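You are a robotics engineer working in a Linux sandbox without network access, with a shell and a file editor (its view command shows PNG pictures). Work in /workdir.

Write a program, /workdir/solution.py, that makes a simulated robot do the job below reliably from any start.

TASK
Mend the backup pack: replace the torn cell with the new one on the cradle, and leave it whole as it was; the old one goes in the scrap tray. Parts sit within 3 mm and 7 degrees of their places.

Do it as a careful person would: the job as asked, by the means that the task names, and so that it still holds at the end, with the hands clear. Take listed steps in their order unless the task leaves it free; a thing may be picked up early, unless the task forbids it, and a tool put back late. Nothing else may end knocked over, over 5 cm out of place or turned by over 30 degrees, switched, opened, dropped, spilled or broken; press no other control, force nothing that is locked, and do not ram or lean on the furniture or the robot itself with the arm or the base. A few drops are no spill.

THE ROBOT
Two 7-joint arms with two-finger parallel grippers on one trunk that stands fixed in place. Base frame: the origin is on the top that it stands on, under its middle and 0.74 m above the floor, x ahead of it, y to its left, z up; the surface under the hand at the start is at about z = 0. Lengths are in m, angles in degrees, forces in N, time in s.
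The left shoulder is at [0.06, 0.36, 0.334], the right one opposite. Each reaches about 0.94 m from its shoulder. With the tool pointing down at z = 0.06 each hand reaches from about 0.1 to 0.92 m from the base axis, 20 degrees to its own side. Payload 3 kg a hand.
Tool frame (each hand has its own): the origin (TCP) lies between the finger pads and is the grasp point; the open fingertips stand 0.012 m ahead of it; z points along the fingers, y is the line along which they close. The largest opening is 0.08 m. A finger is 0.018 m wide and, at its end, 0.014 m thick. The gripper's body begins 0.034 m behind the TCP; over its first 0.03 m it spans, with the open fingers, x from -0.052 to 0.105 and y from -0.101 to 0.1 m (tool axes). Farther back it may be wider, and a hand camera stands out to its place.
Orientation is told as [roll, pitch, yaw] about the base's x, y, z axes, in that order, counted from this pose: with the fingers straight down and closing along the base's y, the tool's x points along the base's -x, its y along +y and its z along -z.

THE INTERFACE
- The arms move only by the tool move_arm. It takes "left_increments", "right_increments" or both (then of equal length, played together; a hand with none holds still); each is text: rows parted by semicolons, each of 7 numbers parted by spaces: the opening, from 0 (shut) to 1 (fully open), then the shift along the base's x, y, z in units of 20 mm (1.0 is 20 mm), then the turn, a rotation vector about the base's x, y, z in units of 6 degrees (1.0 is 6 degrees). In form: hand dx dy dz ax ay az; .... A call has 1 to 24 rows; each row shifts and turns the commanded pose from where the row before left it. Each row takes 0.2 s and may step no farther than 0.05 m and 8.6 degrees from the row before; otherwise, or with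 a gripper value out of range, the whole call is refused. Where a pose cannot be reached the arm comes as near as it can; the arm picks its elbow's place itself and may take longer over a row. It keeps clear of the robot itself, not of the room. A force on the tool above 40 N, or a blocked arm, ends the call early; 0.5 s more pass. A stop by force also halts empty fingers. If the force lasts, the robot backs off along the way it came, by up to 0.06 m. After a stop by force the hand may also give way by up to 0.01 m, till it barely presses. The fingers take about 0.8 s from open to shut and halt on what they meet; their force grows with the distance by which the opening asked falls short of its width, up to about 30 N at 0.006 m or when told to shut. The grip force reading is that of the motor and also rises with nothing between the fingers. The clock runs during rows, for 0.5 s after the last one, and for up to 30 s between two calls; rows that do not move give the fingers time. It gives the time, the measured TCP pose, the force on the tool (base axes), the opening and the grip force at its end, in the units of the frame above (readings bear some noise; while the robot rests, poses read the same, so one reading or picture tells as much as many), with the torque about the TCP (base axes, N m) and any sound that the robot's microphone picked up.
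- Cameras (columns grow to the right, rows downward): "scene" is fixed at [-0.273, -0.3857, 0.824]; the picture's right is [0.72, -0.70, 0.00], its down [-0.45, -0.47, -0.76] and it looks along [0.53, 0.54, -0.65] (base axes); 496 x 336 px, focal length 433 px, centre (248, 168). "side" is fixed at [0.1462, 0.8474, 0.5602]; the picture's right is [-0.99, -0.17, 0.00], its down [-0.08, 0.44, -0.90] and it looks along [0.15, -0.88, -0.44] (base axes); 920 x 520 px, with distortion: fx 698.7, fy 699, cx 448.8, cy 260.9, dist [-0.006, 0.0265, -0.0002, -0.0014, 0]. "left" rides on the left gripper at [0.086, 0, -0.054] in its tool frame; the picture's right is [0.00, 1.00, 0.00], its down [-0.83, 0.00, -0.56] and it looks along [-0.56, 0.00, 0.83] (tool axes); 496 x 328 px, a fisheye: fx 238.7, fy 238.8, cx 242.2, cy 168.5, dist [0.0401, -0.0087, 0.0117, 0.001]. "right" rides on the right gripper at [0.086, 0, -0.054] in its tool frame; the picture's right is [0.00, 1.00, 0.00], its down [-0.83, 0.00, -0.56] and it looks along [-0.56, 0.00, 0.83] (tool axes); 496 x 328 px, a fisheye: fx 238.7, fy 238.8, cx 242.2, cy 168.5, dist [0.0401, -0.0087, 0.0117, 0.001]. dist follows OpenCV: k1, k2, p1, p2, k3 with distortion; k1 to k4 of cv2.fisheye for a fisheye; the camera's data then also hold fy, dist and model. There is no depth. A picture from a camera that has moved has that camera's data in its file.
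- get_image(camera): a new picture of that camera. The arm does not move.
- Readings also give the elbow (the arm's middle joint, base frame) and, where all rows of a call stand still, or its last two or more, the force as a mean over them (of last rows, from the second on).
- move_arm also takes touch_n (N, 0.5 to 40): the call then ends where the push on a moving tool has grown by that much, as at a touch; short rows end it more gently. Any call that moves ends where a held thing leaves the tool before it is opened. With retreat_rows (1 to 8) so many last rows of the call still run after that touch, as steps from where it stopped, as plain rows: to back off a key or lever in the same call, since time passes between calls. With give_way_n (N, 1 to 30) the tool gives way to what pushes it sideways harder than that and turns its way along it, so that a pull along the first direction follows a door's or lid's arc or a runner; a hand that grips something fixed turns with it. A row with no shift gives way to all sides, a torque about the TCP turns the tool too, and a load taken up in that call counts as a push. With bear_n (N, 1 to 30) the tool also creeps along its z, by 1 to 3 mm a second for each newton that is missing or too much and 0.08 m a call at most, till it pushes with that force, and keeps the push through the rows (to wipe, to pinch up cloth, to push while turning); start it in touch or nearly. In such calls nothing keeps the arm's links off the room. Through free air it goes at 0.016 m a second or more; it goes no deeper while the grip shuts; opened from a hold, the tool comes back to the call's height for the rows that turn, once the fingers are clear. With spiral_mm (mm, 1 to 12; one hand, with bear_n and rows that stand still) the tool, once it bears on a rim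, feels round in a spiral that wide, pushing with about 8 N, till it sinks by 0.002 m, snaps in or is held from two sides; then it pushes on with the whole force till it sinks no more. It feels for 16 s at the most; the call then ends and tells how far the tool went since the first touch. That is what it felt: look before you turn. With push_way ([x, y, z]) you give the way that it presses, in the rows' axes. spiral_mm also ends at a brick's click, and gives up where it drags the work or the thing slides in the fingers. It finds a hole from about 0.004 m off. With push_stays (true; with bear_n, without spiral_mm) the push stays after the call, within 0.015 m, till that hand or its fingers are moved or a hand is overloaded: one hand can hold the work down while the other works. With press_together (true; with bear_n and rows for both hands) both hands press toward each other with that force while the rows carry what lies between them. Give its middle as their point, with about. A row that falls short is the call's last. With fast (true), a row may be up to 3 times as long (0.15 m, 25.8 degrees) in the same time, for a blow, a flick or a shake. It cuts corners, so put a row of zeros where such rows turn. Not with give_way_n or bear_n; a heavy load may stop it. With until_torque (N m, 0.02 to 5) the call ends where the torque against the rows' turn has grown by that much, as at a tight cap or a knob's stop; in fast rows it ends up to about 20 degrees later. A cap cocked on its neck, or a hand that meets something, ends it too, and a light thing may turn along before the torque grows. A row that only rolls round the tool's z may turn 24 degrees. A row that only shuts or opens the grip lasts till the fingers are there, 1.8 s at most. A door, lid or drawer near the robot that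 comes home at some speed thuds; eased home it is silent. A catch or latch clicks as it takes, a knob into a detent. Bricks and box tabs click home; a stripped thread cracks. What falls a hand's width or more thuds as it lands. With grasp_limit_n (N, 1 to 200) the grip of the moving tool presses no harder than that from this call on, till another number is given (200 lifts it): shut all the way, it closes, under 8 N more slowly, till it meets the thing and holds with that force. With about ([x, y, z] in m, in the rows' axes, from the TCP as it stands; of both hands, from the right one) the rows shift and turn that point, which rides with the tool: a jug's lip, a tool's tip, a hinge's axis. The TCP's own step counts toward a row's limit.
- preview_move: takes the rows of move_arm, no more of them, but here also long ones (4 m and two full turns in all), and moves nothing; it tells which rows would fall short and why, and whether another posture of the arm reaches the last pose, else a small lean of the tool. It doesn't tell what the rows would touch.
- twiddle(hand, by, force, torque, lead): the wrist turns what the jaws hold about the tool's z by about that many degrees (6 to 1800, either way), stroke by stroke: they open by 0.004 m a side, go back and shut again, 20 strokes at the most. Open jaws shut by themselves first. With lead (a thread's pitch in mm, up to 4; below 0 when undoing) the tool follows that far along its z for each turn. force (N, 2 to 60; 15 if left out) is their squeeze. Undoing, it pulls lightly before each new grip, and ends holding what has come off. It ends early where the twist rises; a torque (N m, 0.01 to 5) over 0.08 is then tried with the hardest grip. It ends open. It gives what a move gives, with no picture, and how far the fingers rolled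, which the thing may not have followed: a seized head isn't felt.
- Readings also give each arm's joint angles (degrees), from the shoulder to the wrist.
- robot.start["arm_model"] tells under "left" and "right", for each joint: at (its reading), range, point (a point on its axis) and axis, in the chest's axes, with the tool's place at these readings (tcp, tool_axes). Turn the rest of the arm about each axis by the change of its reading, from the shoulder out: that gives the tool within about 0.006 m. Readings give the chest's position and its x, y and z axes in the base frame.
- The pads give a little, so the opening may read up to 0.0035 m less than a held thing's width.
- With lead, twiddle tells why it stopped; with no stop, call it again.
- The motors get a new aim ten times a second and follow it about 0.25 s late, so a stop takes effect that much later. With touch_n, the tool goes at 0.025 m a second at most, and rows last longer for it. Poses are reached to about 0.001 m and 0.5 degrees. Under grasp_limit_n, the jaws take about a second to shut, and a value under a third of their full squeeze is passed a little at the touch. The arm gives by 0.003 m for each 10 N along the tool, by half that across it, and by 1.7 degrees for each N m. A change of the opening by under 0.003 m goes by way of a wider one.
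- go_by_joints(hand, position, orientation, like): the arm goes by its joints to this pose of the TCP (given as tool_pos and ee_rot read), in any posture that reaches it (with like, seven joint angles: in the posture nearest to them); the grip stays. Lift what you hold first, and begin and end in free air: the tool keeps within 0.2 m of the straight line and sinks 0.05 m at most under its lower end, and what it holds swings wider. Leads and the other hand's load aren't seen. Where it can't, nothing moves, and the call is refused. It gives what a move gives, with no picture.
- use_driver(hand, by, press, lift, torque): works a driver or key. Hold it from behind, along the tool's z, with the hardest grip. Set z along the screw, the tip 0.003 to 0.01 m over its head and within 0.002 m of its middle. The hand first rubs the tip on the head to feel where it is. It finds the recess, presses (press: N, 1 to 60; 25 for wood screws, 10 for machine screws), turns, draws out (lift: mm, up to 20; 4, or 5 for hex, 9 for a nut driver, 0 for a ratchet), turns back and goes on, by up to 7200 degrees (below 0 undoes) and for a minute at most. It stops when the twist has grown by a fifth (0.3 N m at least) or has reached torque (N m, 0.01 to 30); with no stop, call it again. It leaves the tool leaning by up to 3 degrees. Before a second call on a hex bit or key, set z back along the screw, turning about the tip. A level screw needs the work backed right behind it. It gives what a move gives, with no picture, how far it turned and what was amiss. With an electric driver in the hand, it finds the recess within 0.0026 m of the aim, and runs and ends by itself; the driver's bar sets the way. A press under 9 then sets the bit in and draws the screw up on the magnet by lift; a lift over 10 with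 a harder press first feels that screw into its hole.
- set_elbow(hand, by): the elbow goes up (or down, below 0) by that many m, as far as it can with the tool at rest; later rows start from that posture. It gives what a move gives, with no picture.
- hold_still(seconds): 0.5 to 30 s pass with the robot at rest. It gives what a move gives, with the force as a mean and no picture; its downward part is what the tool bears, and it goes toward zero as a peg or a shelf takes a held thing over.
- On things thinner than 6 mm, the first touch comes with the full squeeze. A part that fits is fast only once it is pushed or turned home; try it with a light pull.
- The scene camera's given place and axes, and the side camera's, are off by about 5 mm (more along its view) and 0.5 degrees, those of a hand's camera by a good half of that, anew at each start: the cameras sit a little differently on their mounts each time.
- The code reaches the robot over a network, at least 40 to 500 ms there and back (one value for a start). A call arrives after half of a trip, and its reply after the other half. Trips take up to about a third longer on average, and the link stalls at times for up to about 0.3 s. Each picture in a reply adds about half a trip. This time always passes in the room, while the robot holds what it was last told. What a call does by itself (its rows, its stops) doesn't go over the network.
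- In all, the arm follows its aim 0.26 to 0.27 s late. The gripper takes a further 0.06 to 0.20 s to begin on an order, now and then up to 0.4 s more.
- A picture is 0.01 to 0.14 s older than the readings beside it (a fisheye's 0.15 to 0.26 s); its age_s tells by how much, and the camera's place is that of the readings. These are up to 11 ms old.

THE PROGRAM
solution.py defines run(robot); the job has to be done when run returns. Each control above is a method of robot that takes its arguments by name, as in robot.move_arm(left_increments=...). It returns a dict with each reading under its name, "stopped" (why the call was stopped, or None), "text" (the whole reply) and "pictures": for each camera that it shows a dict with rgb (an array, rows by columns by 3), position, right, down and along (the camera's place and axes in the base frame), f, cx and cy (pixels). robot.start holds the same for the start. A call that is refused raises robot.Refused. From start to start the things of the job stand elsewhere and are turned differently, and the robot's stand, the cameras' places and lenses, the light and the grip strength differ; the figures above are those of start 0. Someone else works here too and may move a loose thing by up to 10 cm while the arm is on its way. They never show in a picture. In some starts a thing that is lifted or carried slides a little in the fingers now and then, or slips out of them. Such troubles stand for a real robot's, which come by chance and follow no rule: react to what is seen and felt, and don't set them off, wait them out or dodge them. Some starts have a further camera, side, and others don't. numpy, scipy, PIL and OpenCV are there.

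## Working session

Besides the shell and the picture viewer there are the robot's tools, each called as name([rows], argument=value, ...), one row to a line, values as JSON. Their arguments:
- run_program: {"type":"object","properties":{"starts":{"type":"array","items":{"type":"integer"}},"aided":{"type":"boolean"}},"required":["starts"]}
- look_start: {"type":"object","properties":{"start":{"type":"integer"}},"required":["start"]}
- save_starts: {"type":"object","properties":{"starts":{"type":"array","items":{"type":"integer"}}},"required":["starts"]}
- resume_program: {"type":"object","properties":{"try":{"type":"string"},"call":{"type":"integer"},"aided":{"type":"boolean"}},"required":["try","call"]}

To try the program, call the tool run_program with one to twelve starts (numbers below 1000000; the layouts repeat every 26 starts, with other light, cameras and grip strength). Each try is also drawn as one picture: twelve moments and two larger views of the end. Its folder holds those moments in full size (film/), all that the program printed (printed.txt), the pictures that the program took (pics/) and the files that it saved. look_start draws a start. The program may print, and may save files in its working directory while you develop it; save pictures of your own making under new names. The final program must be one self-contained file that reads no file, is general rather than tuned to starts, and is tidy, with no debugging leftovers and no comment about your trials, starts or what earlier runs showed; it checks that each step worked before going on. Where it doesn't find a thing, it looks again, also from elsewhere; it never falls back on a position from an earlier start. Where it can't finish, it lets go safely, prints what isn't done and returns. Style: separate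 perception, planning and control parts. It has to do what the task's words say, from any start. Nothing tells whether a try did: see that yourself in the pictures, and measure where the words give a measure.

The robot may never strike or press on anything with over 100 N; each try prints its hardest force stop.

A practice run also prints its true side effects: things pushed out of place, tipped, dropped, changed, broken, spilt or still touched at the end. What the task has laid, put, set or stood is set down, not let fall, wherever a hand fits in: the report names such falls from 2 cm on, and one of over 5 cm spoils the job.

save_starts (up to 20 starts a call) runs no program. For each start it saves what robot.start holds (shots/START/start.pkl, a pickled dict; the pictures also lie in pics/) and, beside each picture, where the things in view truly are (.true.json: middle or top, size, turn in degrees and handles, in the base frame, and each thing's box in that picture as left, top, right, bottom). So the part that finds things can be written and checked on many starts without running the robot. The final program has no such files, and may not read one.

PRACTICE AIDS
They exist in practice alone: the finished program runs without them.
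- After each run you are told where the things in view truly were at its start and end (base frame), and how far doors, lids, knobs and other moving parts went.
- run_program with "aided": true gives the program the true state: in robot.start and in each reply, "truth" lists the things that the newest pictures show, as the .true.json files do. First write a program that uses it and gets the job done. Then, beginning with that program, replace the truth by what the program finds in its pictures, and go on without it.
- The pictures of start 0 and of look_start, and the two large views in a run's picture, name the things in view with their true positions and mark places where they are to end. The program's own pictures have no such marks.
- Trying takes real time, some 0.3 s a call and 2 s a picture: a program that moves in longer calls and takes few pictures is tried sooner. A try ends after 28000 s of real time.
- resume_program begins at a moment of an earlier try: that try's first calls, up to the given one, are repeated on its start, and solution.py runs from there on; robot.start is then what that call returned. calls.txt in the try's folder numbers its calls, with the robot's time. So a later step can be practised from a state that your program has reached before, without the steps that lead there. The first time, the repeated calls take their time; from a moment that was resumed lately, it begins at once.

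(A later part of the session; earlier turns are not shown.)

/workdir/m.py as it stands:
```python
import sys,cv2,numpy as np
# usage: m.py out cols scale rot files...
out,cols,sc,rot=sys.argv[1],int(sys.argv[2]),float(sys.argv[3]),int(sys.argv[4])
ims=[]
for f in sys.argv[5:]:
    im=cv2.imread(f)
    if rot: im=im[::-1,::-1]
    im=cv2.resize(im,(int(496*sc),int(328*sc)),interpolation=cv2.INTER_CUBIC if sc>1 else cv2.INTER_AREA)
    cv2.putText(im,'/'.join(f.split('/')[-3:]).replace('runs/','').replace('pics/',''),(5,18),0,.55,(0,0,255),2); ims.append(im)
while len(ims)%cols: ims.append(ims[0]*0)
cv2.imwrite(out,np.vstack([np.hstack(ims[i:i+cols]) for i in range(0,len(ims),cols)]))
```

View /workdir/v/a.png

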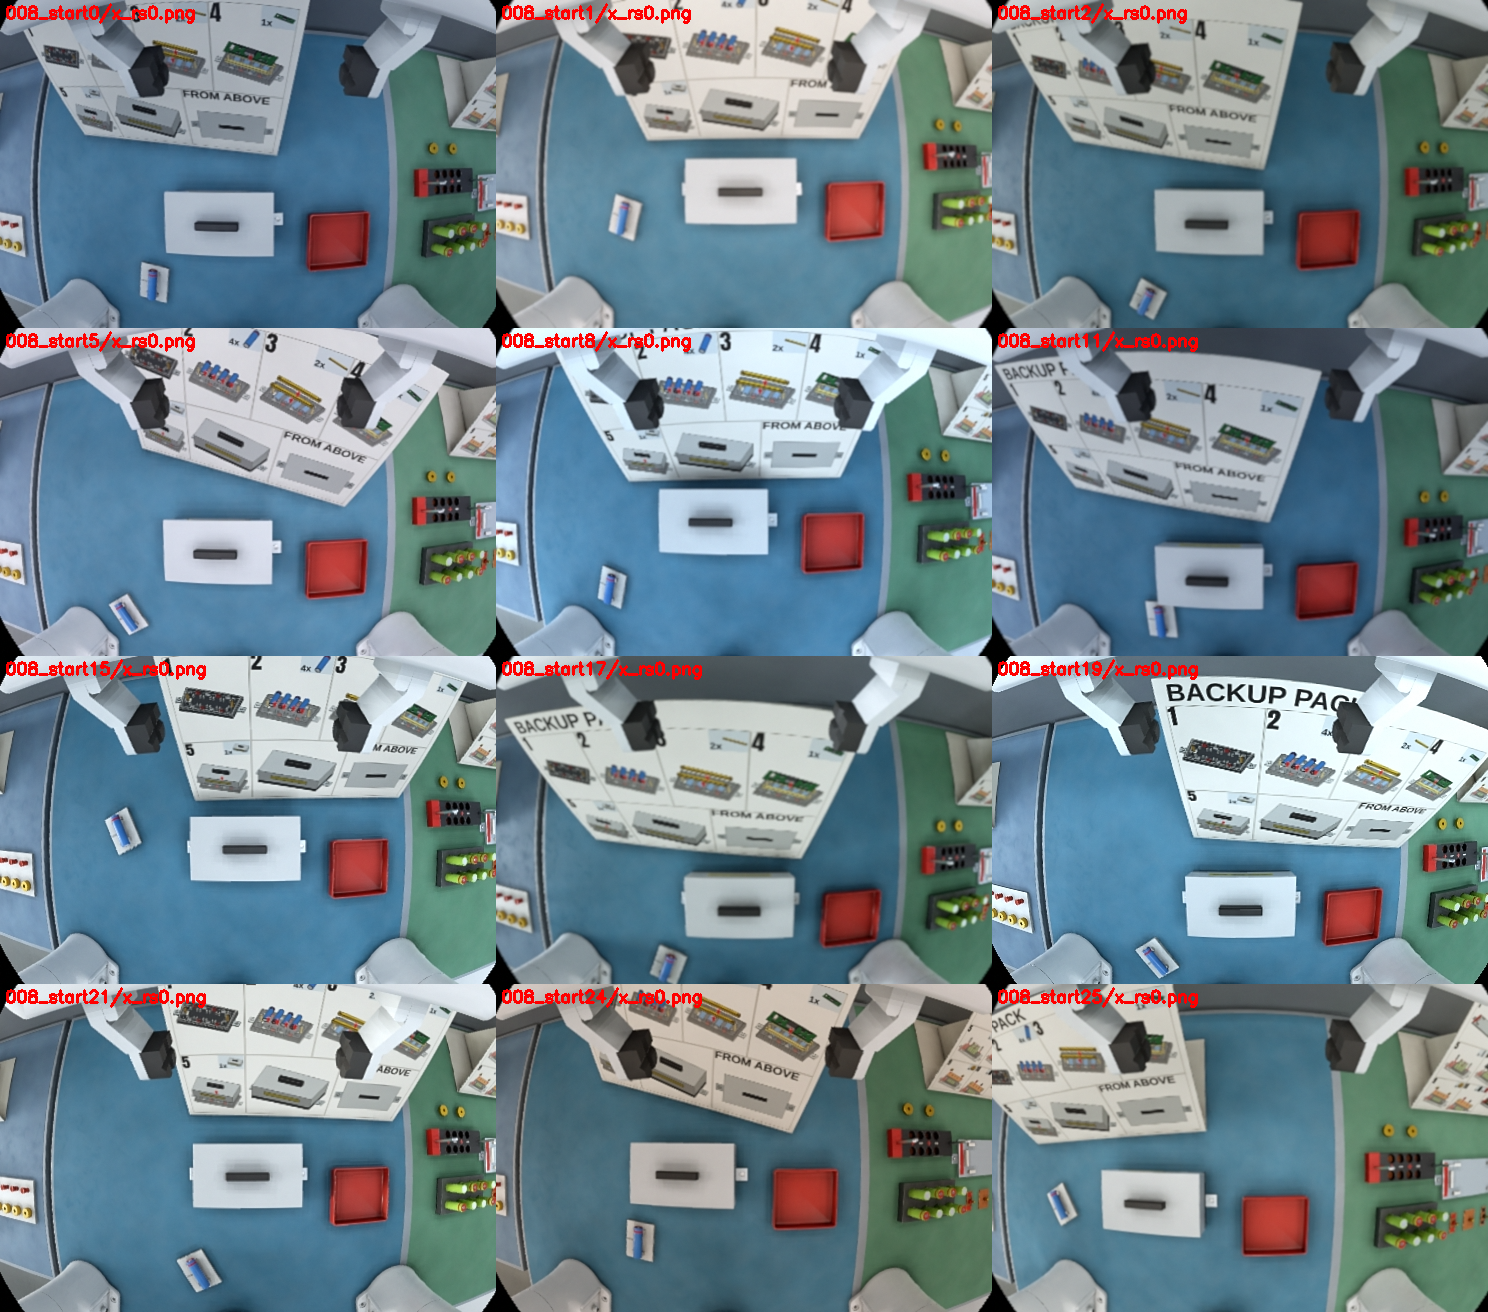

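View /workdir/v/b.png

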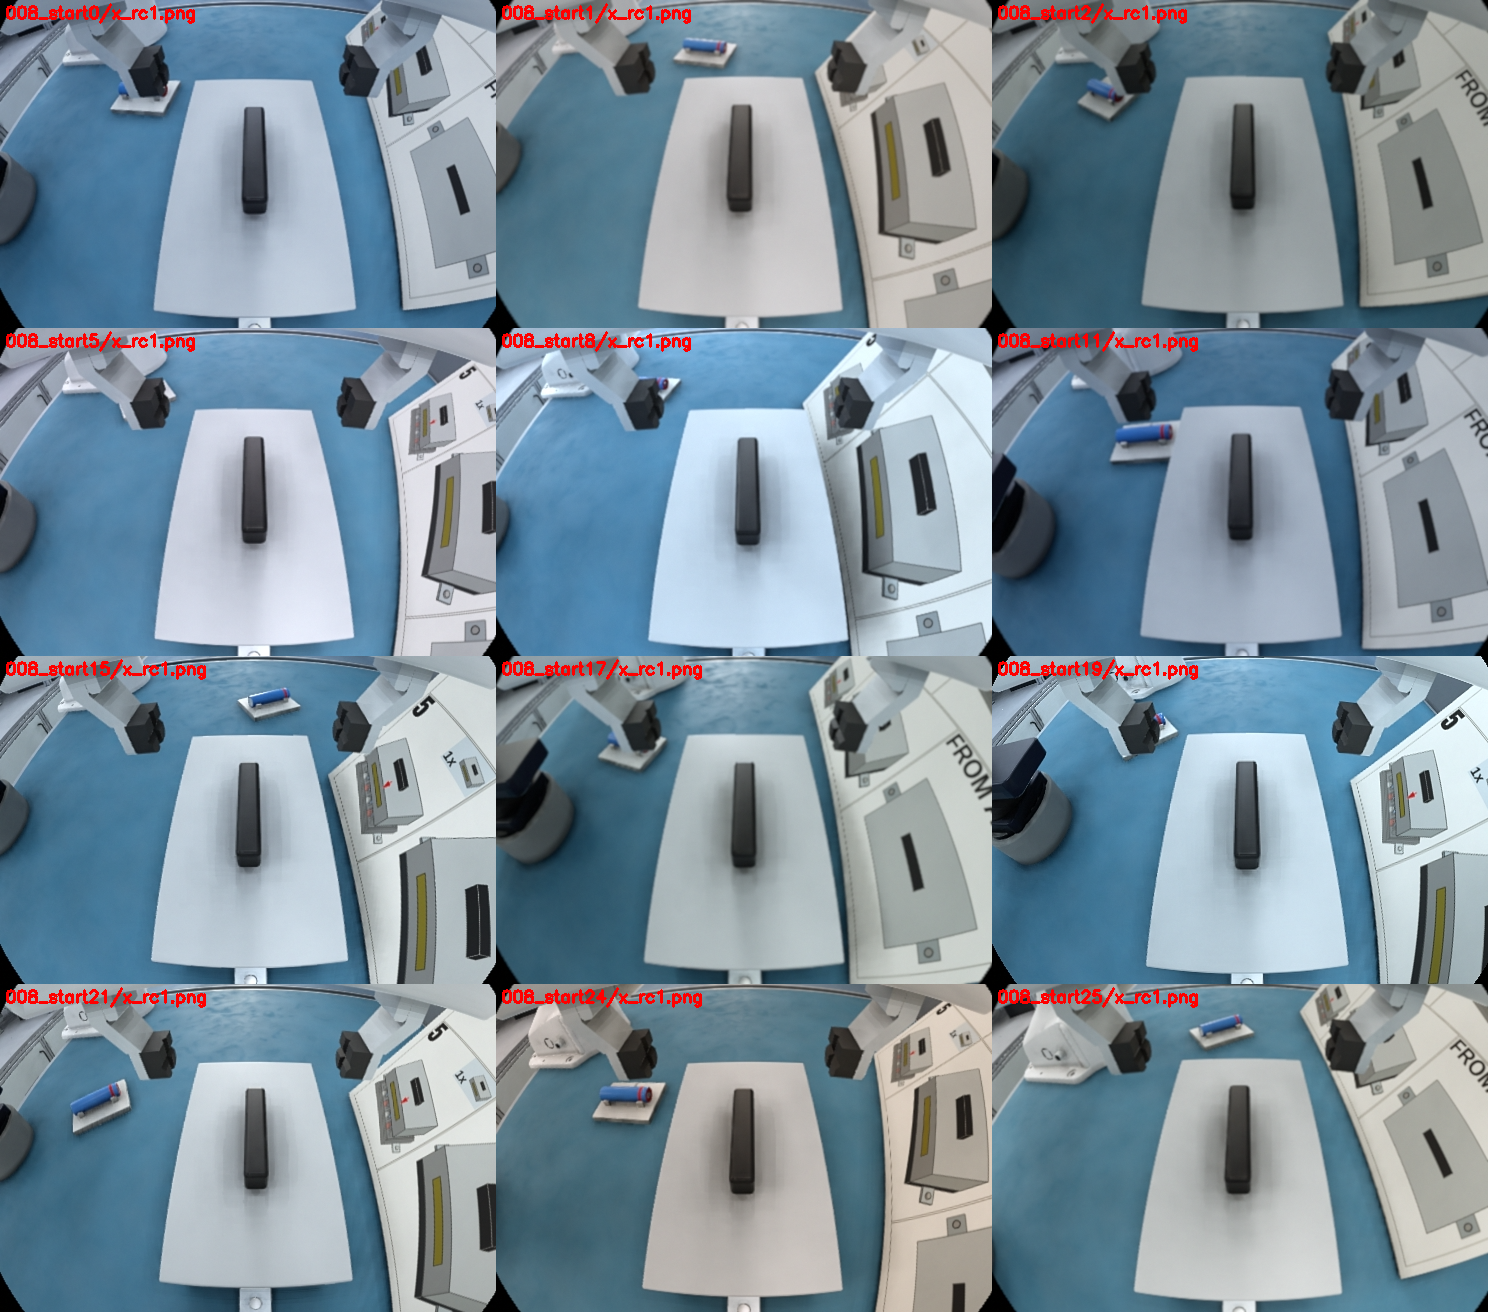

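```bash
cd /workdir && ls runs/004_start0/*.png | xargs -n1 basename | tr '\n' ' '; ls runs/005_start0/*.png | xargs -n1 basename | tr '\n' ' '; ls runs/006_start0/*.png | xargs -n1 basename | tr '\n' ' '; R=runs/004_start0; python m.py v/a.png 3 1.0 1 $R/x_lid_b.png $R/x_lid_d.png $R/x_lid_e.png $R/x_board_a.png $R/x_board_b.png $R/x_board_d.png $R/x_clipA_a.png $R/x_clipA_b.png $R/x_clipA_d.png $R/x_nb0.png $R/x_nb2.png $R/x_nc1.png; R=runs/006_start0; python m.py v/b.png 3 1.0 1 runs/005_start0/x_c0.png runs/005_start0/x_c1.png runs/005_start0/x_c2.png runs/005_start0/x_c3.png $R/x_t1.png $R/x_n0.png $R/x_n1.png $R/x_n2.png $R/x_n3.png $R/x_n4.png $R/x_n5.png $R/x_n6.png
```

```text
film.png x_board_a.png x_board_b.png x_board_c.png x_board_d.png x_board_ds.png x_board_e.png x_clipA_a.png x_clipA_b.png x_clipA_c.png x_clipA_d.png x_clipA_ds.png x_clipA_e.png x_lid_a.png x_lid_b.png x_lid_c.png x_lid_d.png x_lid_ds.png x_lid_e.png x_nb0.png x_nb1.png x_nb2.png x_nb3.png x_nb4.png x_nc0.png x_nc1.png x_nc2.png x_nc3.png x_nc4.png film.png x_c0.png x_c1.png x_c1s.png x_c2.png x_c3.png x_c3s.png x_clipB_a.png x_clipB_b.png x_clipB_c.png x_clipB_d.png x_clipB_e.png film.png x_board_a.png x_board_b.png x_board_c.png x_board_d.png x_board_e.png x_board_f.png x_clipA_a.png x_clipA_b.png x_clipA_c.png x_clipA_d.png x_clipA_e.png x_clipA_f.png x_clipB_a.png x_clipB_b.png x_clipB_c.png x_clipB_d.png x_clipB_e.png x_clipB_f.png x_lid_a.png x_lid_b.png x_lid_c.png x_lid_d.png x_lid_e.png x_lid_f.png x_n0.png x_n1.png x_n2.png x_n3.png x_n4.png x_n5.png x_n6.png x_t0.png x_t1.png 
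```

View /workdir/v/a.png

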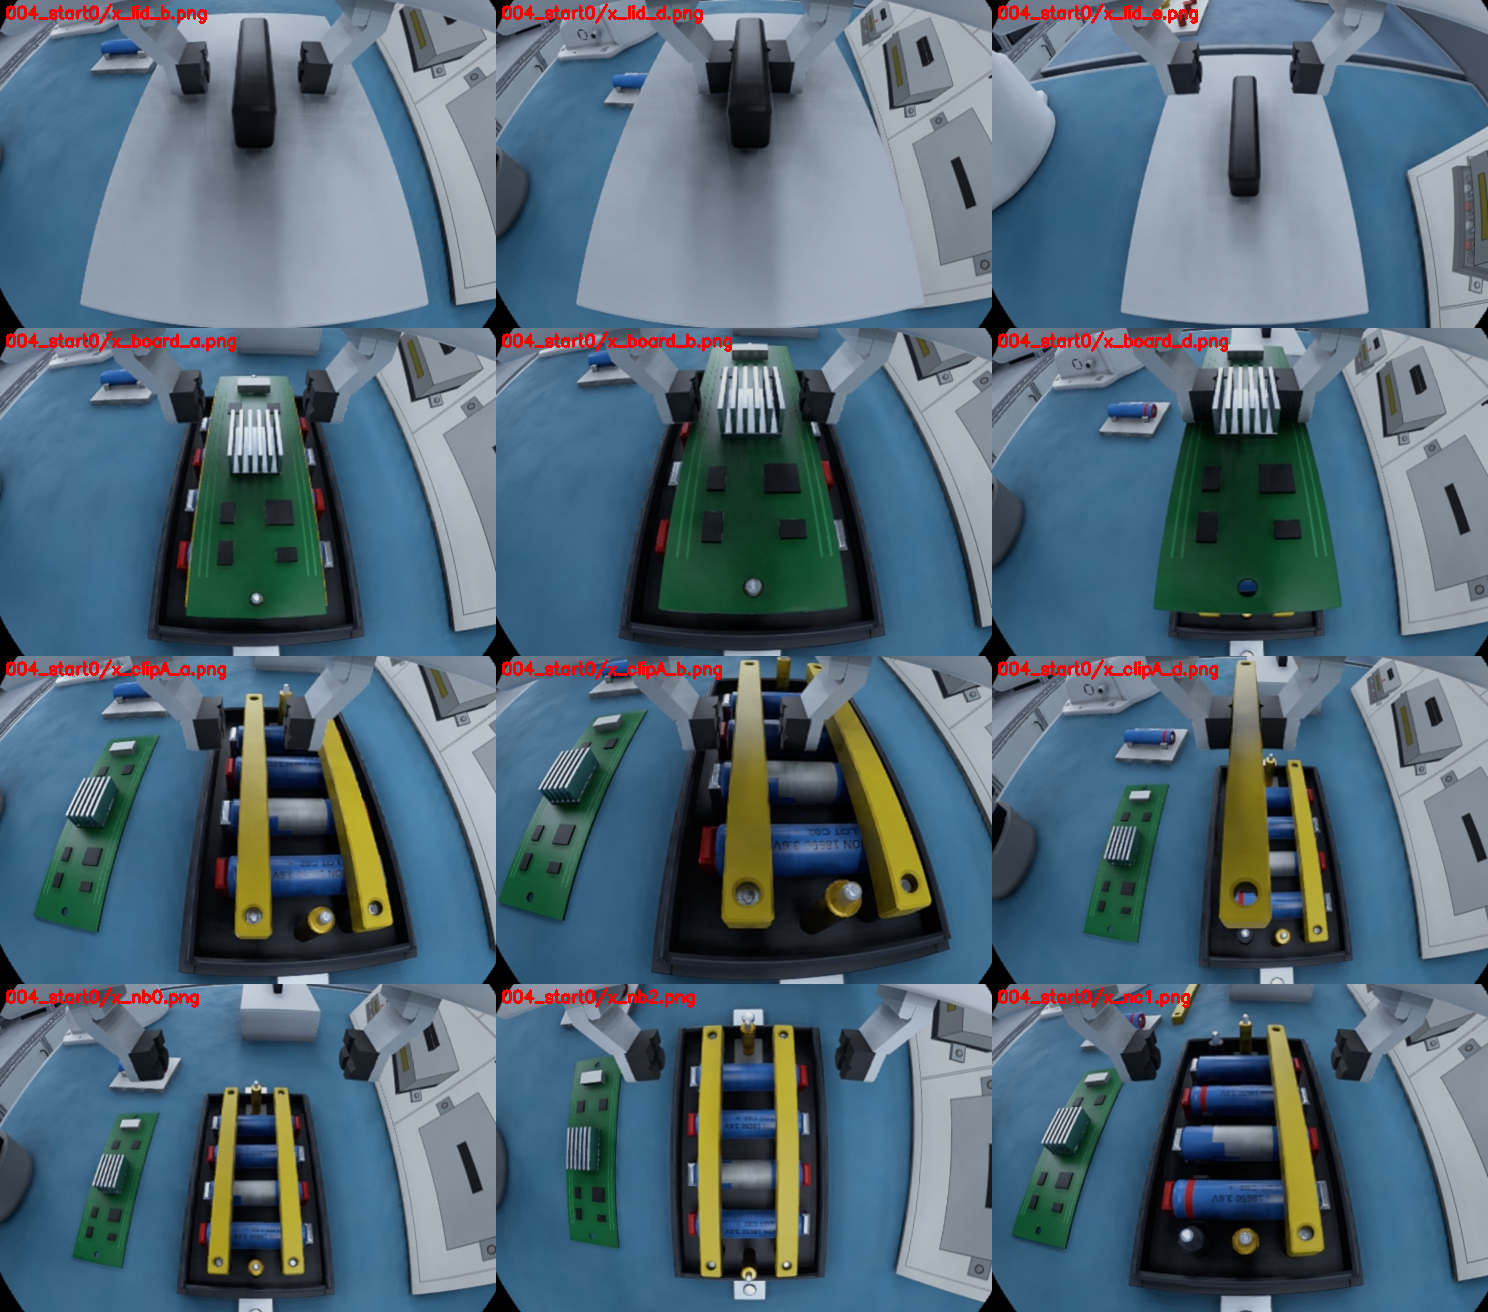

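View /workdir/v/b.png

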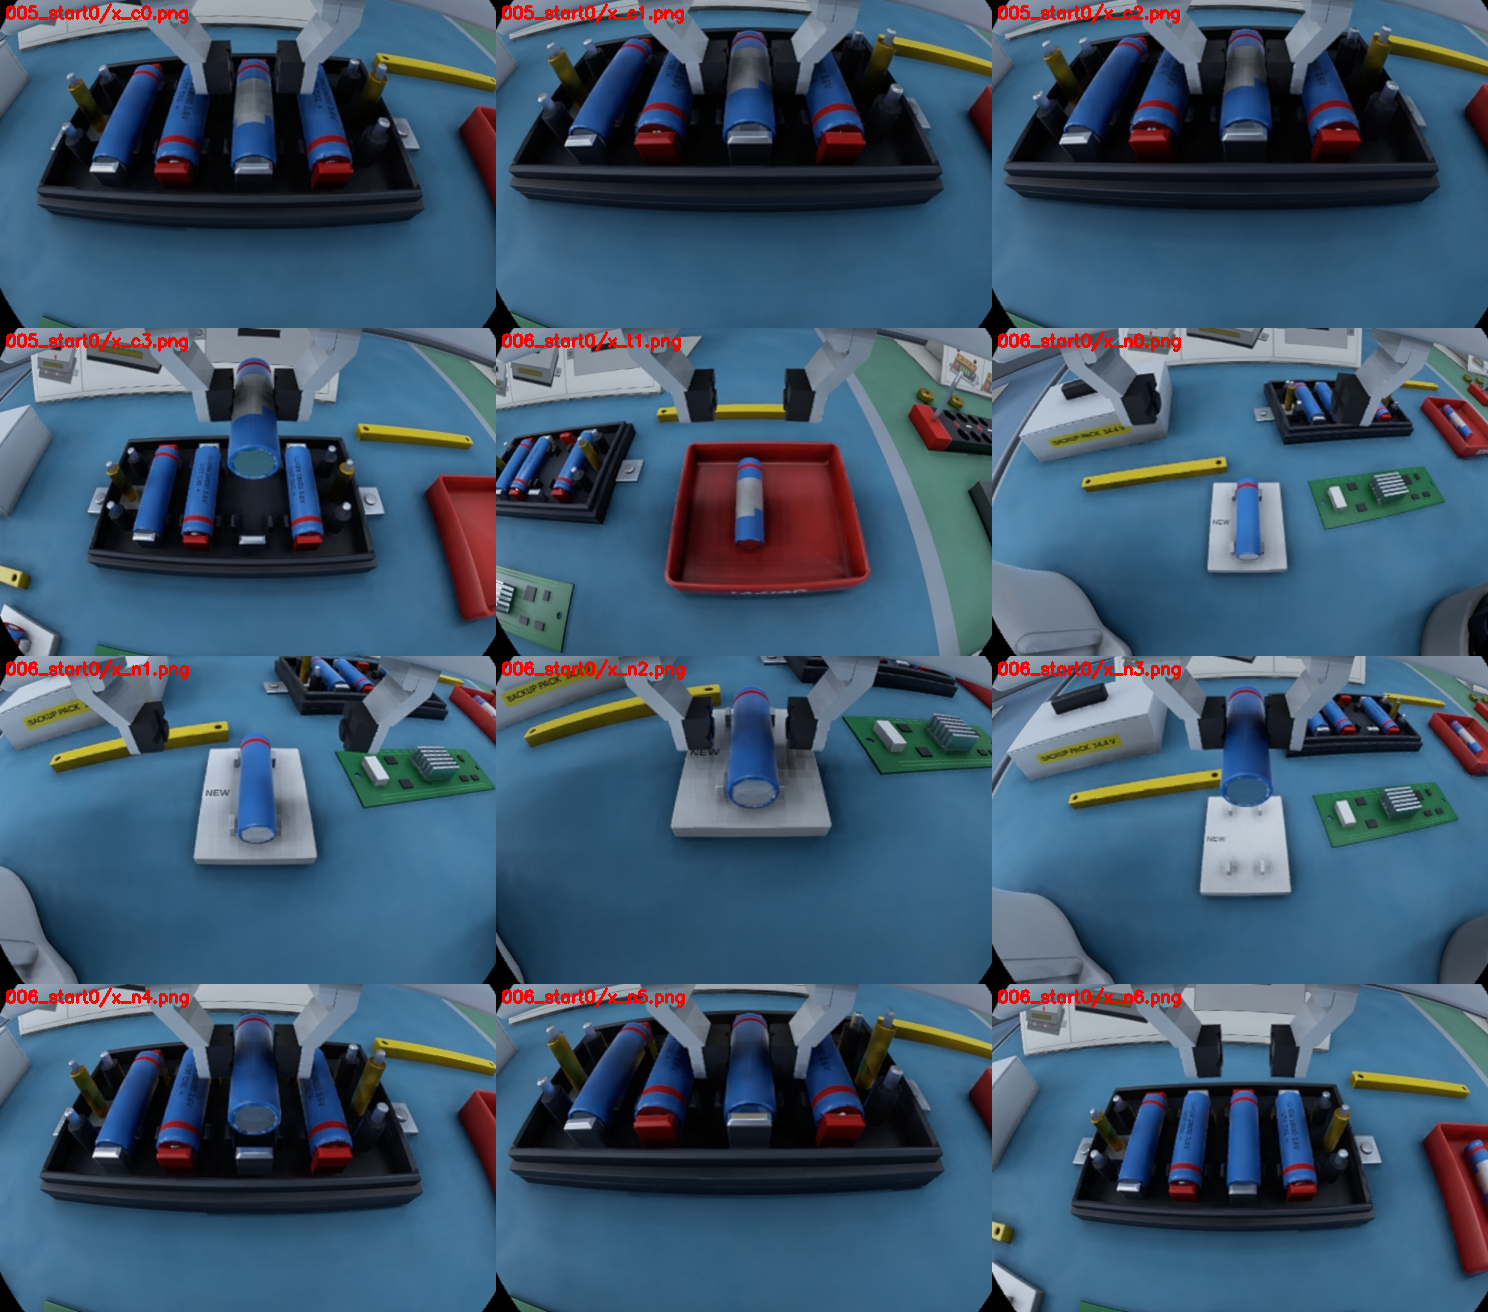

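```bash
cd /workdir && mkdir -p src && cat > src/a_geometry.py <<'EOF'
"""Mends the backup pack: swaps its torn cell for the new one and closes it again.

The file has five parts: geometry, perception, planning, control and the task itself.
Lengths are in m, angles in degrees, forces in N. A pose is a 4 x 4 matrix in the base frame.
A part's frame has x along its length and z up. A hand's frame lies at the TCP and, with the
fingers straight down, has z up, y along the closing line and the camera on its -x side.
"""
import itertools
from dataclasses import dataclass, field

import cv2
import numpy as np
from scipy import ndimage
from scipy.optimize import least_squares
from scipy.spatial.transform import Rotation


# ======================================================================================
# Geometry
# ======================================================================================

def make_pose(position=(0, 0, 0), roll=0.0, pitch=0.0, yaw=0.0):
    pose = np.eye(4)
    pose[:3, :3] = Rotation.from_euler("xyz", [roll, pitch, yaw], degrees=True).as_matrix()
    pose[:3, 3] = position
    return pose


def nudge(step):
    """The pose of a small step: a shift in mm, then a rotation vector in degrees."""
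    pose = np.eye(4)
    pose[:3, :3] = cv2.Rodrigues(np.radians(np.asarray(step[3:], float)))[0]
    pose[:3, 3] = np.asarray(step[:3]) / 1000
    return pose


def inverse(pose):
    result = np.eye(4)
    result[:3, :3] = pose[:3, :3].T
    result[:3, 3] = -pose[:3, :3].T @ pose[:3, 3]
    return result


def transform(pose, points):
    return np.asarray(points, float) @ pose[:3, :3].T + pose[:3, 3]


def shifted(pose, shift):
    result = pose.copy()
    result[:3, 3] += shift
    return result


def raised(pose, by):
    return shifted(pose, (0, 0, by))


def at_height(pose, z):
    return raised(pose, z - pose[2, 3])


def unit(vectors):
    return vectors / np.maximum(np.linalg.norm(vectors, axis=-1, keepdims=True), 1e-12)


def wrapped(angle, middle=0.0):
    return (angle - middle + 180) % 360 - 180 + middle


def yaw_of(pose):
    return float(np.degrees(np.arctan2(pose[1, 0], pose[0, 0])))


def tilt_of(pose):
    return float(np.degrees(np.arccos(np.clip(pose[2, 2], -1, 1))))


def angles_of(pose):
    return Rotation.from_matrix(pose[:3, :3]).as_euler("xyz", degrees=True)


def distance(a, b):
    return float(np.linalg.norm(a[:3, 3] - b[:3, 3]))


def turn_between(a, b):
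    """The rotation vector about the base's axes that takes pose a to pose b."""
    return Rotation.from_matrix(b[:3, :3] @ a[:3, :3].T).as_rotvec(degrees=True)


def angle_between(a, b):
    return float(np.linalg.norm(turn_between(a, b)))


def spaced(start, end, spacing, margin=0.0):
    """Points along a line, leaving out a margin at both of its ends."""
    start, end = np.asarray(start, float), np.asarray(end, float)
    length = np.linalg.norm(end - start)
    if length <= 2 * margin:
        return np.zeros((0, 3))
    shares = np.linspace(margin, length - margin, max(4, int(length / spacing))) / length
    return start + shares[:, None] * (end - start)


class Box:
    def __init__(self, size, centre=(0, 0, 0), colour=None):
        self.half = np.array(size) / 2
        self.centre = np.array(centre, float)
        self.colour = colour

    def gap(self, points):
        """How far the points lie outside; below 0 inside."""
        beyond = np.abs(points - self.centre) - self.half
        return np.linalg.norm(np.maximum(beyond, 0), axis=-1) + np.minimum(beyond.max(-1), 0)

    def edges(self):
        """Each edge's two ends, and the outward normals of the two faces that meet in it."""
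        axes = np.eye(3)
        for k, s, t in itertools.product(range(3), (-1, 1), (-1, 1)):
            first, second = s * axes[(k + 1) % 3], t * axes[(k + 2) % 3]
            middle = self.centre + (first + second) * self.half
            yield middle - axes[k] * self.half, middle + axes[k] * self.half, first, second

    def skeleton(self, spacing=0.015):
        return np.vstack([spaced(a, b, spacing) for a, b, _, _ in self.edges()])

    def outline(self, eye):
        """Points on the silhouette seen from the eye, with its directions there."""
        points, ways = [np.zeros((0, 3))], [np.zeros((0, 3))]
        for a, b, first, second in self.edges():
            if (first @ (eye - a) > 0) != (second @ (eye - a) > 0):
                points.append(spaced(a, b, 0.003, margin=0.0025))
                ways.append(np.tile(unit(b - a), (len(points[-1]), 1)))
        return np.vstack(points), np.vstack(ways)

    def hides(self, eye, points, margin=0.0):
        """Whether the box stands between the eye and each point."""
        rays = points - eye
        rays = np.where(np.abs(rays) < 1e-9, 1e-9, rays)
        low = (self.centre - self.half - margin - eye) / rays
        high = (self.centre + self.half + margin - eye) / rays
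        enter, leave = np.minimum(low, high).max(-1), np.maximum(low, high).min(-1)
        return (enter < leave) & (enter < 1) & (leave > 0)


class Rod(Box):
    """A cylinder along x. For all but its outline, the box round it stands in."""

    def __init__(self, length, diameter, centre=(0, 0, 0), colour=None):
        super().__init__((length, diameter, diameter), centre, colour)

    def outline(self, eye):
        eye = eye - self.centre
        length, radius = self.half[:2]
        facing = np.arctan2(eye[2], eye[1])
        spread = np.arccos(min(1.0, radius / np.hypot(eye[1], eye[2])))
        points, ways = [], []
        for side in (-1, 1):
            y, z = radius * np.cos(facing + side * spread), radius * np.sin(facing + side * spread)
            points.append(spaced((-length, y, z), (length, y, z), 0.002, margin=0.002))
            ways.append(np.tile([1.0, 0, 0], (len(points[-1]), 1)))
            end_seen = side * eye[0] > length
            arc = facing + np.pi * end_seen + np.linspace(-1.1, 1.1, 12)
            points.append(np.c_[np.full(12, side * length), radius * np.cos(arc), radius * np.sin(arc)])
            ways.append(np.c_[np.zeros(12), -np.sin(arc), np.cos(arc)])
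        return np.vstack(points) + self.centre, np.vstack(ways)
EOF
python - <<'EOF'
import pickle,json,numpy as np
d=pickle.load(open('runs/004_start0/x_nb2.pkl','rb'))
print({k:v for k,v in d['pic'].items() if k!='rgb'},d['p'],d['rpy'],d['w'])
for t in d['truth']:
    if t['name'] in('cell','torn cell','cell clip','protection board','pack lid','cradle','pack leaflet','scrap tray'): print(t)
zs=set()
for s in range(28):
    t=json.load(open(f'shots/{s}/pics/000_scene.true.json'))
    o={th['name']:th for th in t['things']}
    print(s,o['pack lid']['centre'],o.get('pack leaflet',{}).get('centre'),o.get('pack leaflet',{}).get('yaw'),o.get('cradle',{}).get('centre'),o.get('cradle',{}).get('yaw'))
print({k:v for k,v in t.items() if k!='things'})
EOF
```

```text
{'position': array([0.3005, 0.0118, 0.1708]), 'right': array([-1.    ,  0.0021,  0.0063]), 'down': array([0.0026, 0.9972, 0.0739]), 'along': array([-0.0061,  0.0739, -0.9972]), 'f': 238.7, 'cx': 242.2, 'cy': 168.5, 'fy': 238.8, 'dist': array([ 0.0401, -0.0087,  0.0117,  0.001 ]), 'model': 'fisheye', 'age_s': 0.244} [0.2992 0.0586 0.0806] [0.4, 30.0, 90.1] 0.0801
{'name': 'cell', 'centre': [0.298, 0.068, 0.017], 'size': [0.018, 0.018, 0.065], 'yaw': -90.0, 'tilt': 90, 'foot_top_z': [0.008, 0.026]}
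{'name': 'cell', 'centre': [0.298, 0.036, 0.017], 'size': [0.018, 0.018, 0.065], 'yaw': -90.0, 'tilt': 90, 'foot_top_z': [0.008, 0.026]}
{'name': 'cell', 'centre': [0.157, 0.165, 0.017], 'size': [0.018, 0.018, 0.065], 'yaw': -99.0, 'tilt': 90, 'foot_top_z': [0.007, 0.027]}
{'name': 'cell', 'centre': [0.298, -0.028, 0.017], 'size': [0.018, 0.018, 0.065], 'yaw': -90.0, 'tilt': 90, 'foot_top_z': [0.008, 0.026]}
{'name': 'cell clip', 'centre': [0.276, 0.02, 0.032], 'size': [0.152, 0.012, 0.011], 'yaw': -90.0, 'tilt': 0, 'foot_top_z': [0.027, 0.038]}
{'name': 'cell clip', 'centre': [0.32, 0.02, 0.032], 'size': [0.152, 0.012, 0.011], 'yaw': -90.0, 'tilt': 0, 'foot_top_z': [0.027, 0.038]}
{'name': 'protection board', 'centre': [0.168, 0.021, 0.009], 'size': [0.158, 0.052, 0.017], 'yaw': -90.0, 'tilt': 0, 'foot_top_z': [0.0, 0.017]}
{'name': 'pack lid', 'centre': [0.33, 0.329, 0.035], 'size': [0.182, 0.106, 0.07], 'yaw': -90.0, 'tilt': 0, 'foot_top_z': [0.0, 0.07]}
{'name': 'torn cell', 'centre': [0.298, 0.004, 0.017], 'size': [0.018, 0.018, 0.065], 'yaw': -90.0, 'tilt': 90, 'foot_top_z': [0.008, 0.026]}
{'name': 'cradle', 'centre': [0.158, 0.165, 0.008], 'size': [0.06, 0.08, 0.016], 'yaw': -99.0, 'tilt': 0, 'foot_top_z': [0.0, 0.016]}
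{'name': 'pack leaflet', 'centre': [0.537, 0.116, 0.133], 'size': [0.42, 0.193, 0.265], 'yaw': -97.0, 'tilt': 0, 'foot_top_z': [0.0, 0.265]}
{'name': 'scrap tray', 'centre': [0.253, -0.2, 0.013], 'size': [0.12, 0.11, 0.025], 'yaw': -90.0, 'tilt': 0, 'foot_top_z': [0.0, 0.025]}
0 [0.298, 0.02, 0.049] [0.537, 0.116, 0.133] -97.0 None None
1 [0.348, -0.03, 0.049] [0.54, -0.053, 0.133] -90.0 None None
2 [0.298, 0.02, 0.049] [0.513, 0.119, 0.133] -98.0 None None
3 [0.298, -0.03, 0.049] [0.49, -0.12, 0.133] -90.0 None None
4 [0.298, -0.03, 0.049] [0.542, -0.021, 0.133] -90.0 None None
5 [0.298, 0.02, 0.049] [0.523, -0.044, 0.133] -106.0 None None
6 [0.298, 0.02, 0.049] [0.509, -0.033, 0.133] -89.0 None None
7 [0.348, 0.07, 0.049] [0.568, 0.107, 0.133] -99.0 None None
8 [0.348, 0.02, 0.049] [0.521, -0.007, 0.133] -89.0 None None
9 [0.298, 0.07, 0.049] [0.538, -0.051, 0.133] -102.0 None None
10 [0.348, -0.03, 0.049] [0.547, -0.04, 0.133] -92.0 [0.311, 0.221, 0.008] -110.0
11 [0.248, 0.02, 0.049] [0.468, 0.106, 0.133] -99.0 None None
12 [0.348, -0.03, 0.049] [0.623, -0.092, 0.133] -92.0 [0.32, 0.208, 0.008] -80.0
13 [0.348, -0.03, 0.049] [0.615, 0.073, 0.133] -91.0 None None
14 [0.298, 0.02, 0.049] [0.512, -0.047, 0.133] -77.0 [0.28, 0.282, 0.008] -106.0
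15 [0.348, -0.03, 0.049] [0.536, -0.141, 0.133] -89.0 [0.376, 0.223, 0.008] -63.0
16 [0.348, 0.02, 0.049] [0.536, -0.056, 0.133] -90.0 [0.172, 0.21, 0.008] -78.0
17 [0.248, -0.03, 0.049] [0.438, 0.058, 0.133] -94.0 None None
18 [0.298, 0.02, 0.049] [0.531, 0.134, 0.133] -102.0 None None
19 [0.248, -0.03, 0.049] [0.446, -0.157, 0.133] -94.0 None None
20 [0.298, 0.07, 0.049] [0.504, 0.166, 0.133] -84.0 None None
21 [0.348, -0.03, 0.049] [0.554, -0.128, 0.133] -91.0 None None
22 [0.348, 0.07, 0.049] [0.567, 0.156, 0.133] -96.0 [0.207, 0.263, 0.008] -54.0
23 [0.348, -0.03, 0.049] [0.552, -0.127, 0.133] -89.0 [0.211, 0.078, 0.008] -104.0
24 [0.348, 0.07, 0.049] [0.576, 0.049, 0.133] -106.0 None None
25 [0.298, 0.12, 0.049] [0.51, 0.245, 0.133] -86.0 [0.265, 0.365, 0.008] -59.0
26 [0.298, 0.02, 0.049] [0.537, 0.116, 0.133] -97.0 None None
27 [0.348, -0.03, 0.049] [0.54, -0.053, 0.133] -90.0 None None
{'time_s': 0.0}
```

```bash
cd /workdir && cat > crop.py <<'EOF'
import sys,cv2,numpy as np
# crop.py out cols W H  file:x0,y0,x1,y1 ... (coordinates in the 180-rotated picture)
out,cols,W,H=sys.argv[1],int(sys.argv[2]),int(sys.argv[3]),int(sys.argv[4]); ims=[]
for a in sys.argv[5:]:
    f,b=a.split(':'); x0,y0,x1,y1=map(int,b.split(','))
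    im=cv2.imread(f)[::-1,::-1][y0:y1,x0:x1]; s=min(W/im.shape[1],H/im.shape[0])
    im=cv2.resize(im,None,fx=s,fy=s,interpolation=cv2.INTER_CUBIC); c=np.zeros((H,W,3),np.uint8); c[:im.shape[0],:im.shape[1]]=im[:H,:W]; ims.append(c)
while len(ims)%cols: ims.append(ims[0]*0)
cv2.imwrite(out,np.vstack([np.hstack(ims[i:i+cols]) for i in range(0,len(ims),cols)]))
EOF
python crop.py v/a.png 3 500 400 runs/006_start0/x_n6.png:340,60,496,140 runs/006_start0/x_n1.png:180,60,330,220 runs/004_start0/x_board_a.png:180,30,340,170 runs/004_start0/x_clipA_d.png:200,190,340,310 runs/004_start0/x_lid_b.png:150,0,350,170 runs/005_start0/x_c3.png:130,20,350,240
```

```text
(no output)
```

View /workdir/v/a.png

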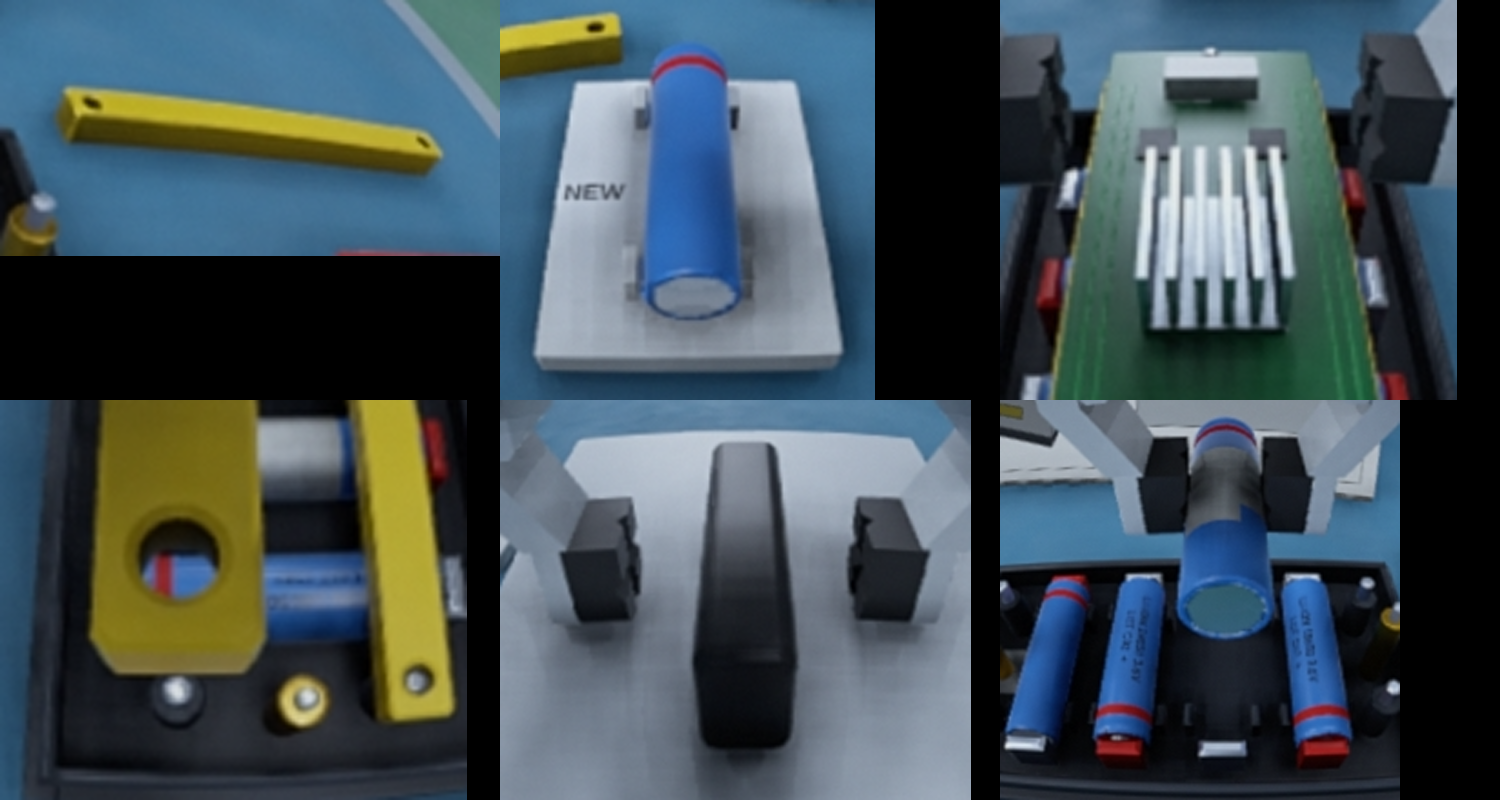

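```bash
cd /workdir && cat > t_col.py <<'EOF'
import pickle,numpy as np,cv2
def proj(pc,P):
    R=np.array([pc['right'],pc['down'],pc['along']]); q=(np.atleast_2d(P)-pc['position'])@R.T
    r=np.hypot(q[:,0],q[:,1]); th=np.arctan2(r,q[:,2]); k=pc['dist']; d=th*(1+k[0]*th**2+k[1]*th**4+k[2]*th**6+k[3]*th**8)
    return np.c_[pc['f']*d*q[:,0]/r+pc['cx'],pc['fy']*d*q[:,1]/r+pc['cy']]
def col(pc,P,r=1):
    u,v=np.round(proj(pc,P)[0]).astype(int); return np.median(pc['rgb'][v-r:v+r+1,u-r:u+r+1].reshape(-1,3),0)
def hsv(c): 
    h=cv2.cvtColor(np.float32(c)[None,None],cv2.COLOR_RGB2HSV)[0,0]; return '%3.0f %.2f %.2f'%tuple(h)
for s in (0,1,2,5,8,11,15,17,19,21,24,25):
  for h in 'rl':
    d=pickle.load(open(f'runs/008_start{s}/x_{h}s0.pkl','rb')); pc=d['pic']; o={t['name']:np.array(t['centre']) for t in d['truth'] if 'centre' in t}
    w=col(pc,o['pack lid']+[0.035,0.06,0.015],3)
    a=pc['rgb'].reshape(-1,3).astype(float); m=a.min(1); g=np.median(a[m>np.percentile(m,80)],0)
    print(s,h,w,np.round(g/w,2),'mat',hsv(col(pc,o['pack lid']*[1,1,0]+[-.12,-0.08,0],3)/w),'|',hsv(col(pc,[.35,.4,0],3)/w),'cell',hsv(col(pc,o['cradle']+[0,0,.012])/w),'tray',hsv(col(pc,o['scrap tray'],3)/w),'handle',hsv(col(pc,o['pack lid']+[0,0,.035])/w),pc['f'],pc['cx'],pc['rgb'].shape[:2])
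EOF
python t_col.py
```

```text
Traceback (most recent call last):
  File "/workdir/t_col.py", line 15, in <module>
    print(s,h,w,np.round(g/w,2),'mat',hsv(col(pc,o['pack lid']*[1,1,0]+[-.12,-0.08,0],3)/w),'|',hsv(col(pc,[.35,.4,0],3)/w),'cell',hsv(col(pc,o['cradle']+[0,0,.012])/w),'tray',hsv(col(pc,o['scrap tray'],3)/w),'handle',hsv(col(pc,o['pack lid']+[0,0,.035])/w),pc['f'],pc['cx'],pc['rgb'].shape[:2])
                                                                                                                                              ~^^^^^^^^^^
KeyError: 'cradle'
```

```bash
cd /workdir && python - <<'EOF'
import pickle
d=pickle.load(open('runs/008_start0/x_rs0.pkl','rb'))
print([ (t['name'],t.get('centre')) for t in d['truth']])
EOF
cat > dev.py <<'EOF'
import pickle,json,glob,numpy as np
def layout(s):
    o={}
    for f in glob.glob(f'/workdir/shots/{s%26}/pics/*.true.json'):
        for t in json.load(open(f))['things']: o[t['name']]=t
    for f in glob.glob(f'/workdir/runs/008_start{s}/x_*.pkl'):
        for t in pickle.load(open(f,'rb'))['truth'] or []: o.setdefault(t['name'],t)
    return o
EOF
sed -i "s/o={t\['name'\]:np.array(t\['centre'\]) for t in d\['truth'\] if 'centre' in t}/o={k:np.array(t['centre']) for k,t in __import__('dev').layout(s).items() if 'centre' in t}/" t_col.py; python t_col.py
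```

```text
[('cell', [0.157, 0.165, 0.017]), ('pack lid', [0.298, 0.02, 0.049]), ('scrap', None), ('pack leaflet', [0.537, 0.116, 0.133]), ('scrap tray', [0.253, -0.2, 0.013])]
0 r [176. 188. 202.] [0.95 0.93 0.91] mat 201 0.51 0.68 | 201 0.44 0.76 cell 212 0.62 0.91 tray   1 0.72 0.84 handle 252 0.07 0.36 238.7 242.2 (328, 496)
0 l [190. 203. 221.] [0.99 0.98 0.95] mat 201 0.48 0.76 | 202 0.44 0.78 cell 216 0.23 0.90 tray   2 0.70 0.93 handle 246 0.05 0.35 238.7 242.2 (328, 496)
1 r [223. 221. 222.] [1.   1.   0.97] mat 200 0.42 0.74 | 201 0.36 0.74 cell 213 0.59 0.81 tray   5 0.68 0.91 handle  21 0.11 0.40 238.7 242.2 (328, 496)
1 l [224. 223. 225.] [1.01 1.   0.98] mat 199 0.40 0.78 | 200 0.38 0.72 cell 212 0.54 0.92 tray   5 0.67 0.96 handle  25 0.11 0.45 238.7 242.2 (328, 496)
2 r [169. 178. 181.] [1.06 1.03 0.98] mat 199 0.48 0.65 | 200 0.38 0.74 cell 213 0.65 0.87 tray   4 0.76 0.86 handle 353 0.03 0.28 238.7 242.2 (328, 496)
2 l [169. 174. 175.] [1.09 1.06 1.02] mat 199 0.48 0.71 | 199 0.41 0.73 cell 213 0.65 0.91 tray   4 0.77 0.93 handle  29 0.05 0.28 238.7 242.2 (328, 496)
5 r [215. 221. 235.] [0.99 0.97 0.94] mat 201 0.44 0.72 | 202 0.41 0.74 cell 214 0.52 0.89 tray   3 0.71 0.90 handle  27 0.03 0.36 238.7 242.2 (328, 496)
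5 l [199. 207. 218.] [1.02 0.99 0.97] mat 200 0.44 0.77 | 202 0.42 0.76 cell 214 0.50 0.93 tray   4 0.69 0.94 handle 356 0.03 0.36 238.7 242.2 (328, 496)
8 r [193. 216. 236.] [1.13 1.1  1.06] mat 201 0.47 0.75 | 202 0.41 0.77 cell 214 0.57 0.93 tray   3 0.72 0.93 handle 233 0.06 0.26 238.7 242.2 (328, 496)
8 l [199. 211. 226.] [1.12 1.09 1.05] mat 201 0.47 0.76 | 201 0.41 0.79 cell 213 0.46 0.99 tray   3 0.73 0.95 handle 256 0.03 0.29 238.7 242.2 (328, 496)
11 r [166. 179. 196.] [1.05 1.02 0.99] mat 201 0.51 0.65 | 200 0.47 0.72 cell 213 0.67 0.90 tray   2 0.75 0.87 handle 227 0.06 0.28 238.7 242.2 (328, 496)
11 l [218. 237. 255.] [1.08 1.05 1.  ] mat 203 0.49 0.75 | 203 0.48 0.72 cell 211 0.61 1.00 tray   2 0.72 0.96 handle 255 0.10 0.26 238.7 242.2 (328, 496)
15 r [205. 219. 230.] [1.05 1.02 0.98] mat 201 0.49 0.73 | 202 0.42 0.72 cell 213 0.70 0.77 tray   3 0.70 0.91 handle 207 0.01 0.32 238.7 242.2 (328, 496)
15 l [195. 209. 223.] [1.02 1.   0.96] mat 201 0.48 0.74 | 201 0.44 0.73 cell 213 0.70 0.83 tray   3 0.71 0.91 handle 235 0.03 0.35 238.7 242.2 (328, 496)
17 r [181. 194. 196.] [1.13 1.09 1.06] mat 200 0.51 0.60 | 202 0.37 0.73 cell 213 0.70 0.78 tray   4 0.77 0.82 handle  33 0.06 0.24 238.7 242.2 (328, 496)
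17 l [164. 169. 164.] [1.09 1.06 1.04] mat 200 0.50 0.61 | 201 0.42 0.71 cell 214 0.42 0.91 tray   4 0.77 0.84 handle  23 0.05 0.26 238.7 242.2 (328, 496)
19 r [209. 231. 245.] [1.11 1.08 1.04] mat 200 0.48 0.67 | 200 0.41 0.75 cell 213 0.61 0.77 tray   4 0.73 0.90 handle 204 0.05 0.22 238.7 242.2 (328, 496)
19 l [204. 216. 226.] [1.01 1.   0.97] mat 201 0.46 0.73 | 201 0.43 0.70 cell 213 0.54 0.92 tray   4 0.72 0.95 handle 235 0.01 0.33 238.7 242.2 (328, 496)
21 r [205. 215. 221.] [1.08 1.06 1.02] mat 201 0.46 0.69 | 201 0.37 0.74 cell 213 0.51 0.86 tray   4 0.69 0.87 handle 352 0.03 0.30 238.7 242.2 (328, 496)
21 l [168. 187. 198.] [1.07 1.04 1.01] mat 202 0.47 0.73 | 201 0.40 0.76 cell 212 0.57 0.97 tray   3 0.70 0.88 handle 227 0.04 0.30 238.7 242.2 (328, 496)
24 r [187. 181. 176.] [1.06 1.04 1.01] mat 199 0.44 0.65 | 199 0.42 0.67 cell 213 0.65 0.86 tray   5 0.73 0.93 handle  23 0.13 0.29 238.7 242.2 (328, 496)
24 l [186. 190. 188.] [1.06 1.04 1.01] mat 199 0.45 0.68 | 198 0.42 0.67 cell 224 0.38 0.91 tray   5 0.71 0.92 handle  31 0.08 0.33 238.7 242.2 (328, 496)
25 r [209. 211. 210.] [0.98 0.97 0.93] mat 200 0.43 0.69 | 199 0.41 0.70 cell 214 0.61 0.63 tray   5 0.71 0.91 handle  35 0.09 0.35 238.7 242.2 (328, 496)
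25 l [184. 194. 193.] [1.01 0.98 0.95] mat 200 0.43 0.76 | 200 0.43 0.68 cell 213 0.61 0.86 tray   5 0.72 1.02 handle  37 0.09 0.33 238.7 242.2 (328, 496)
```

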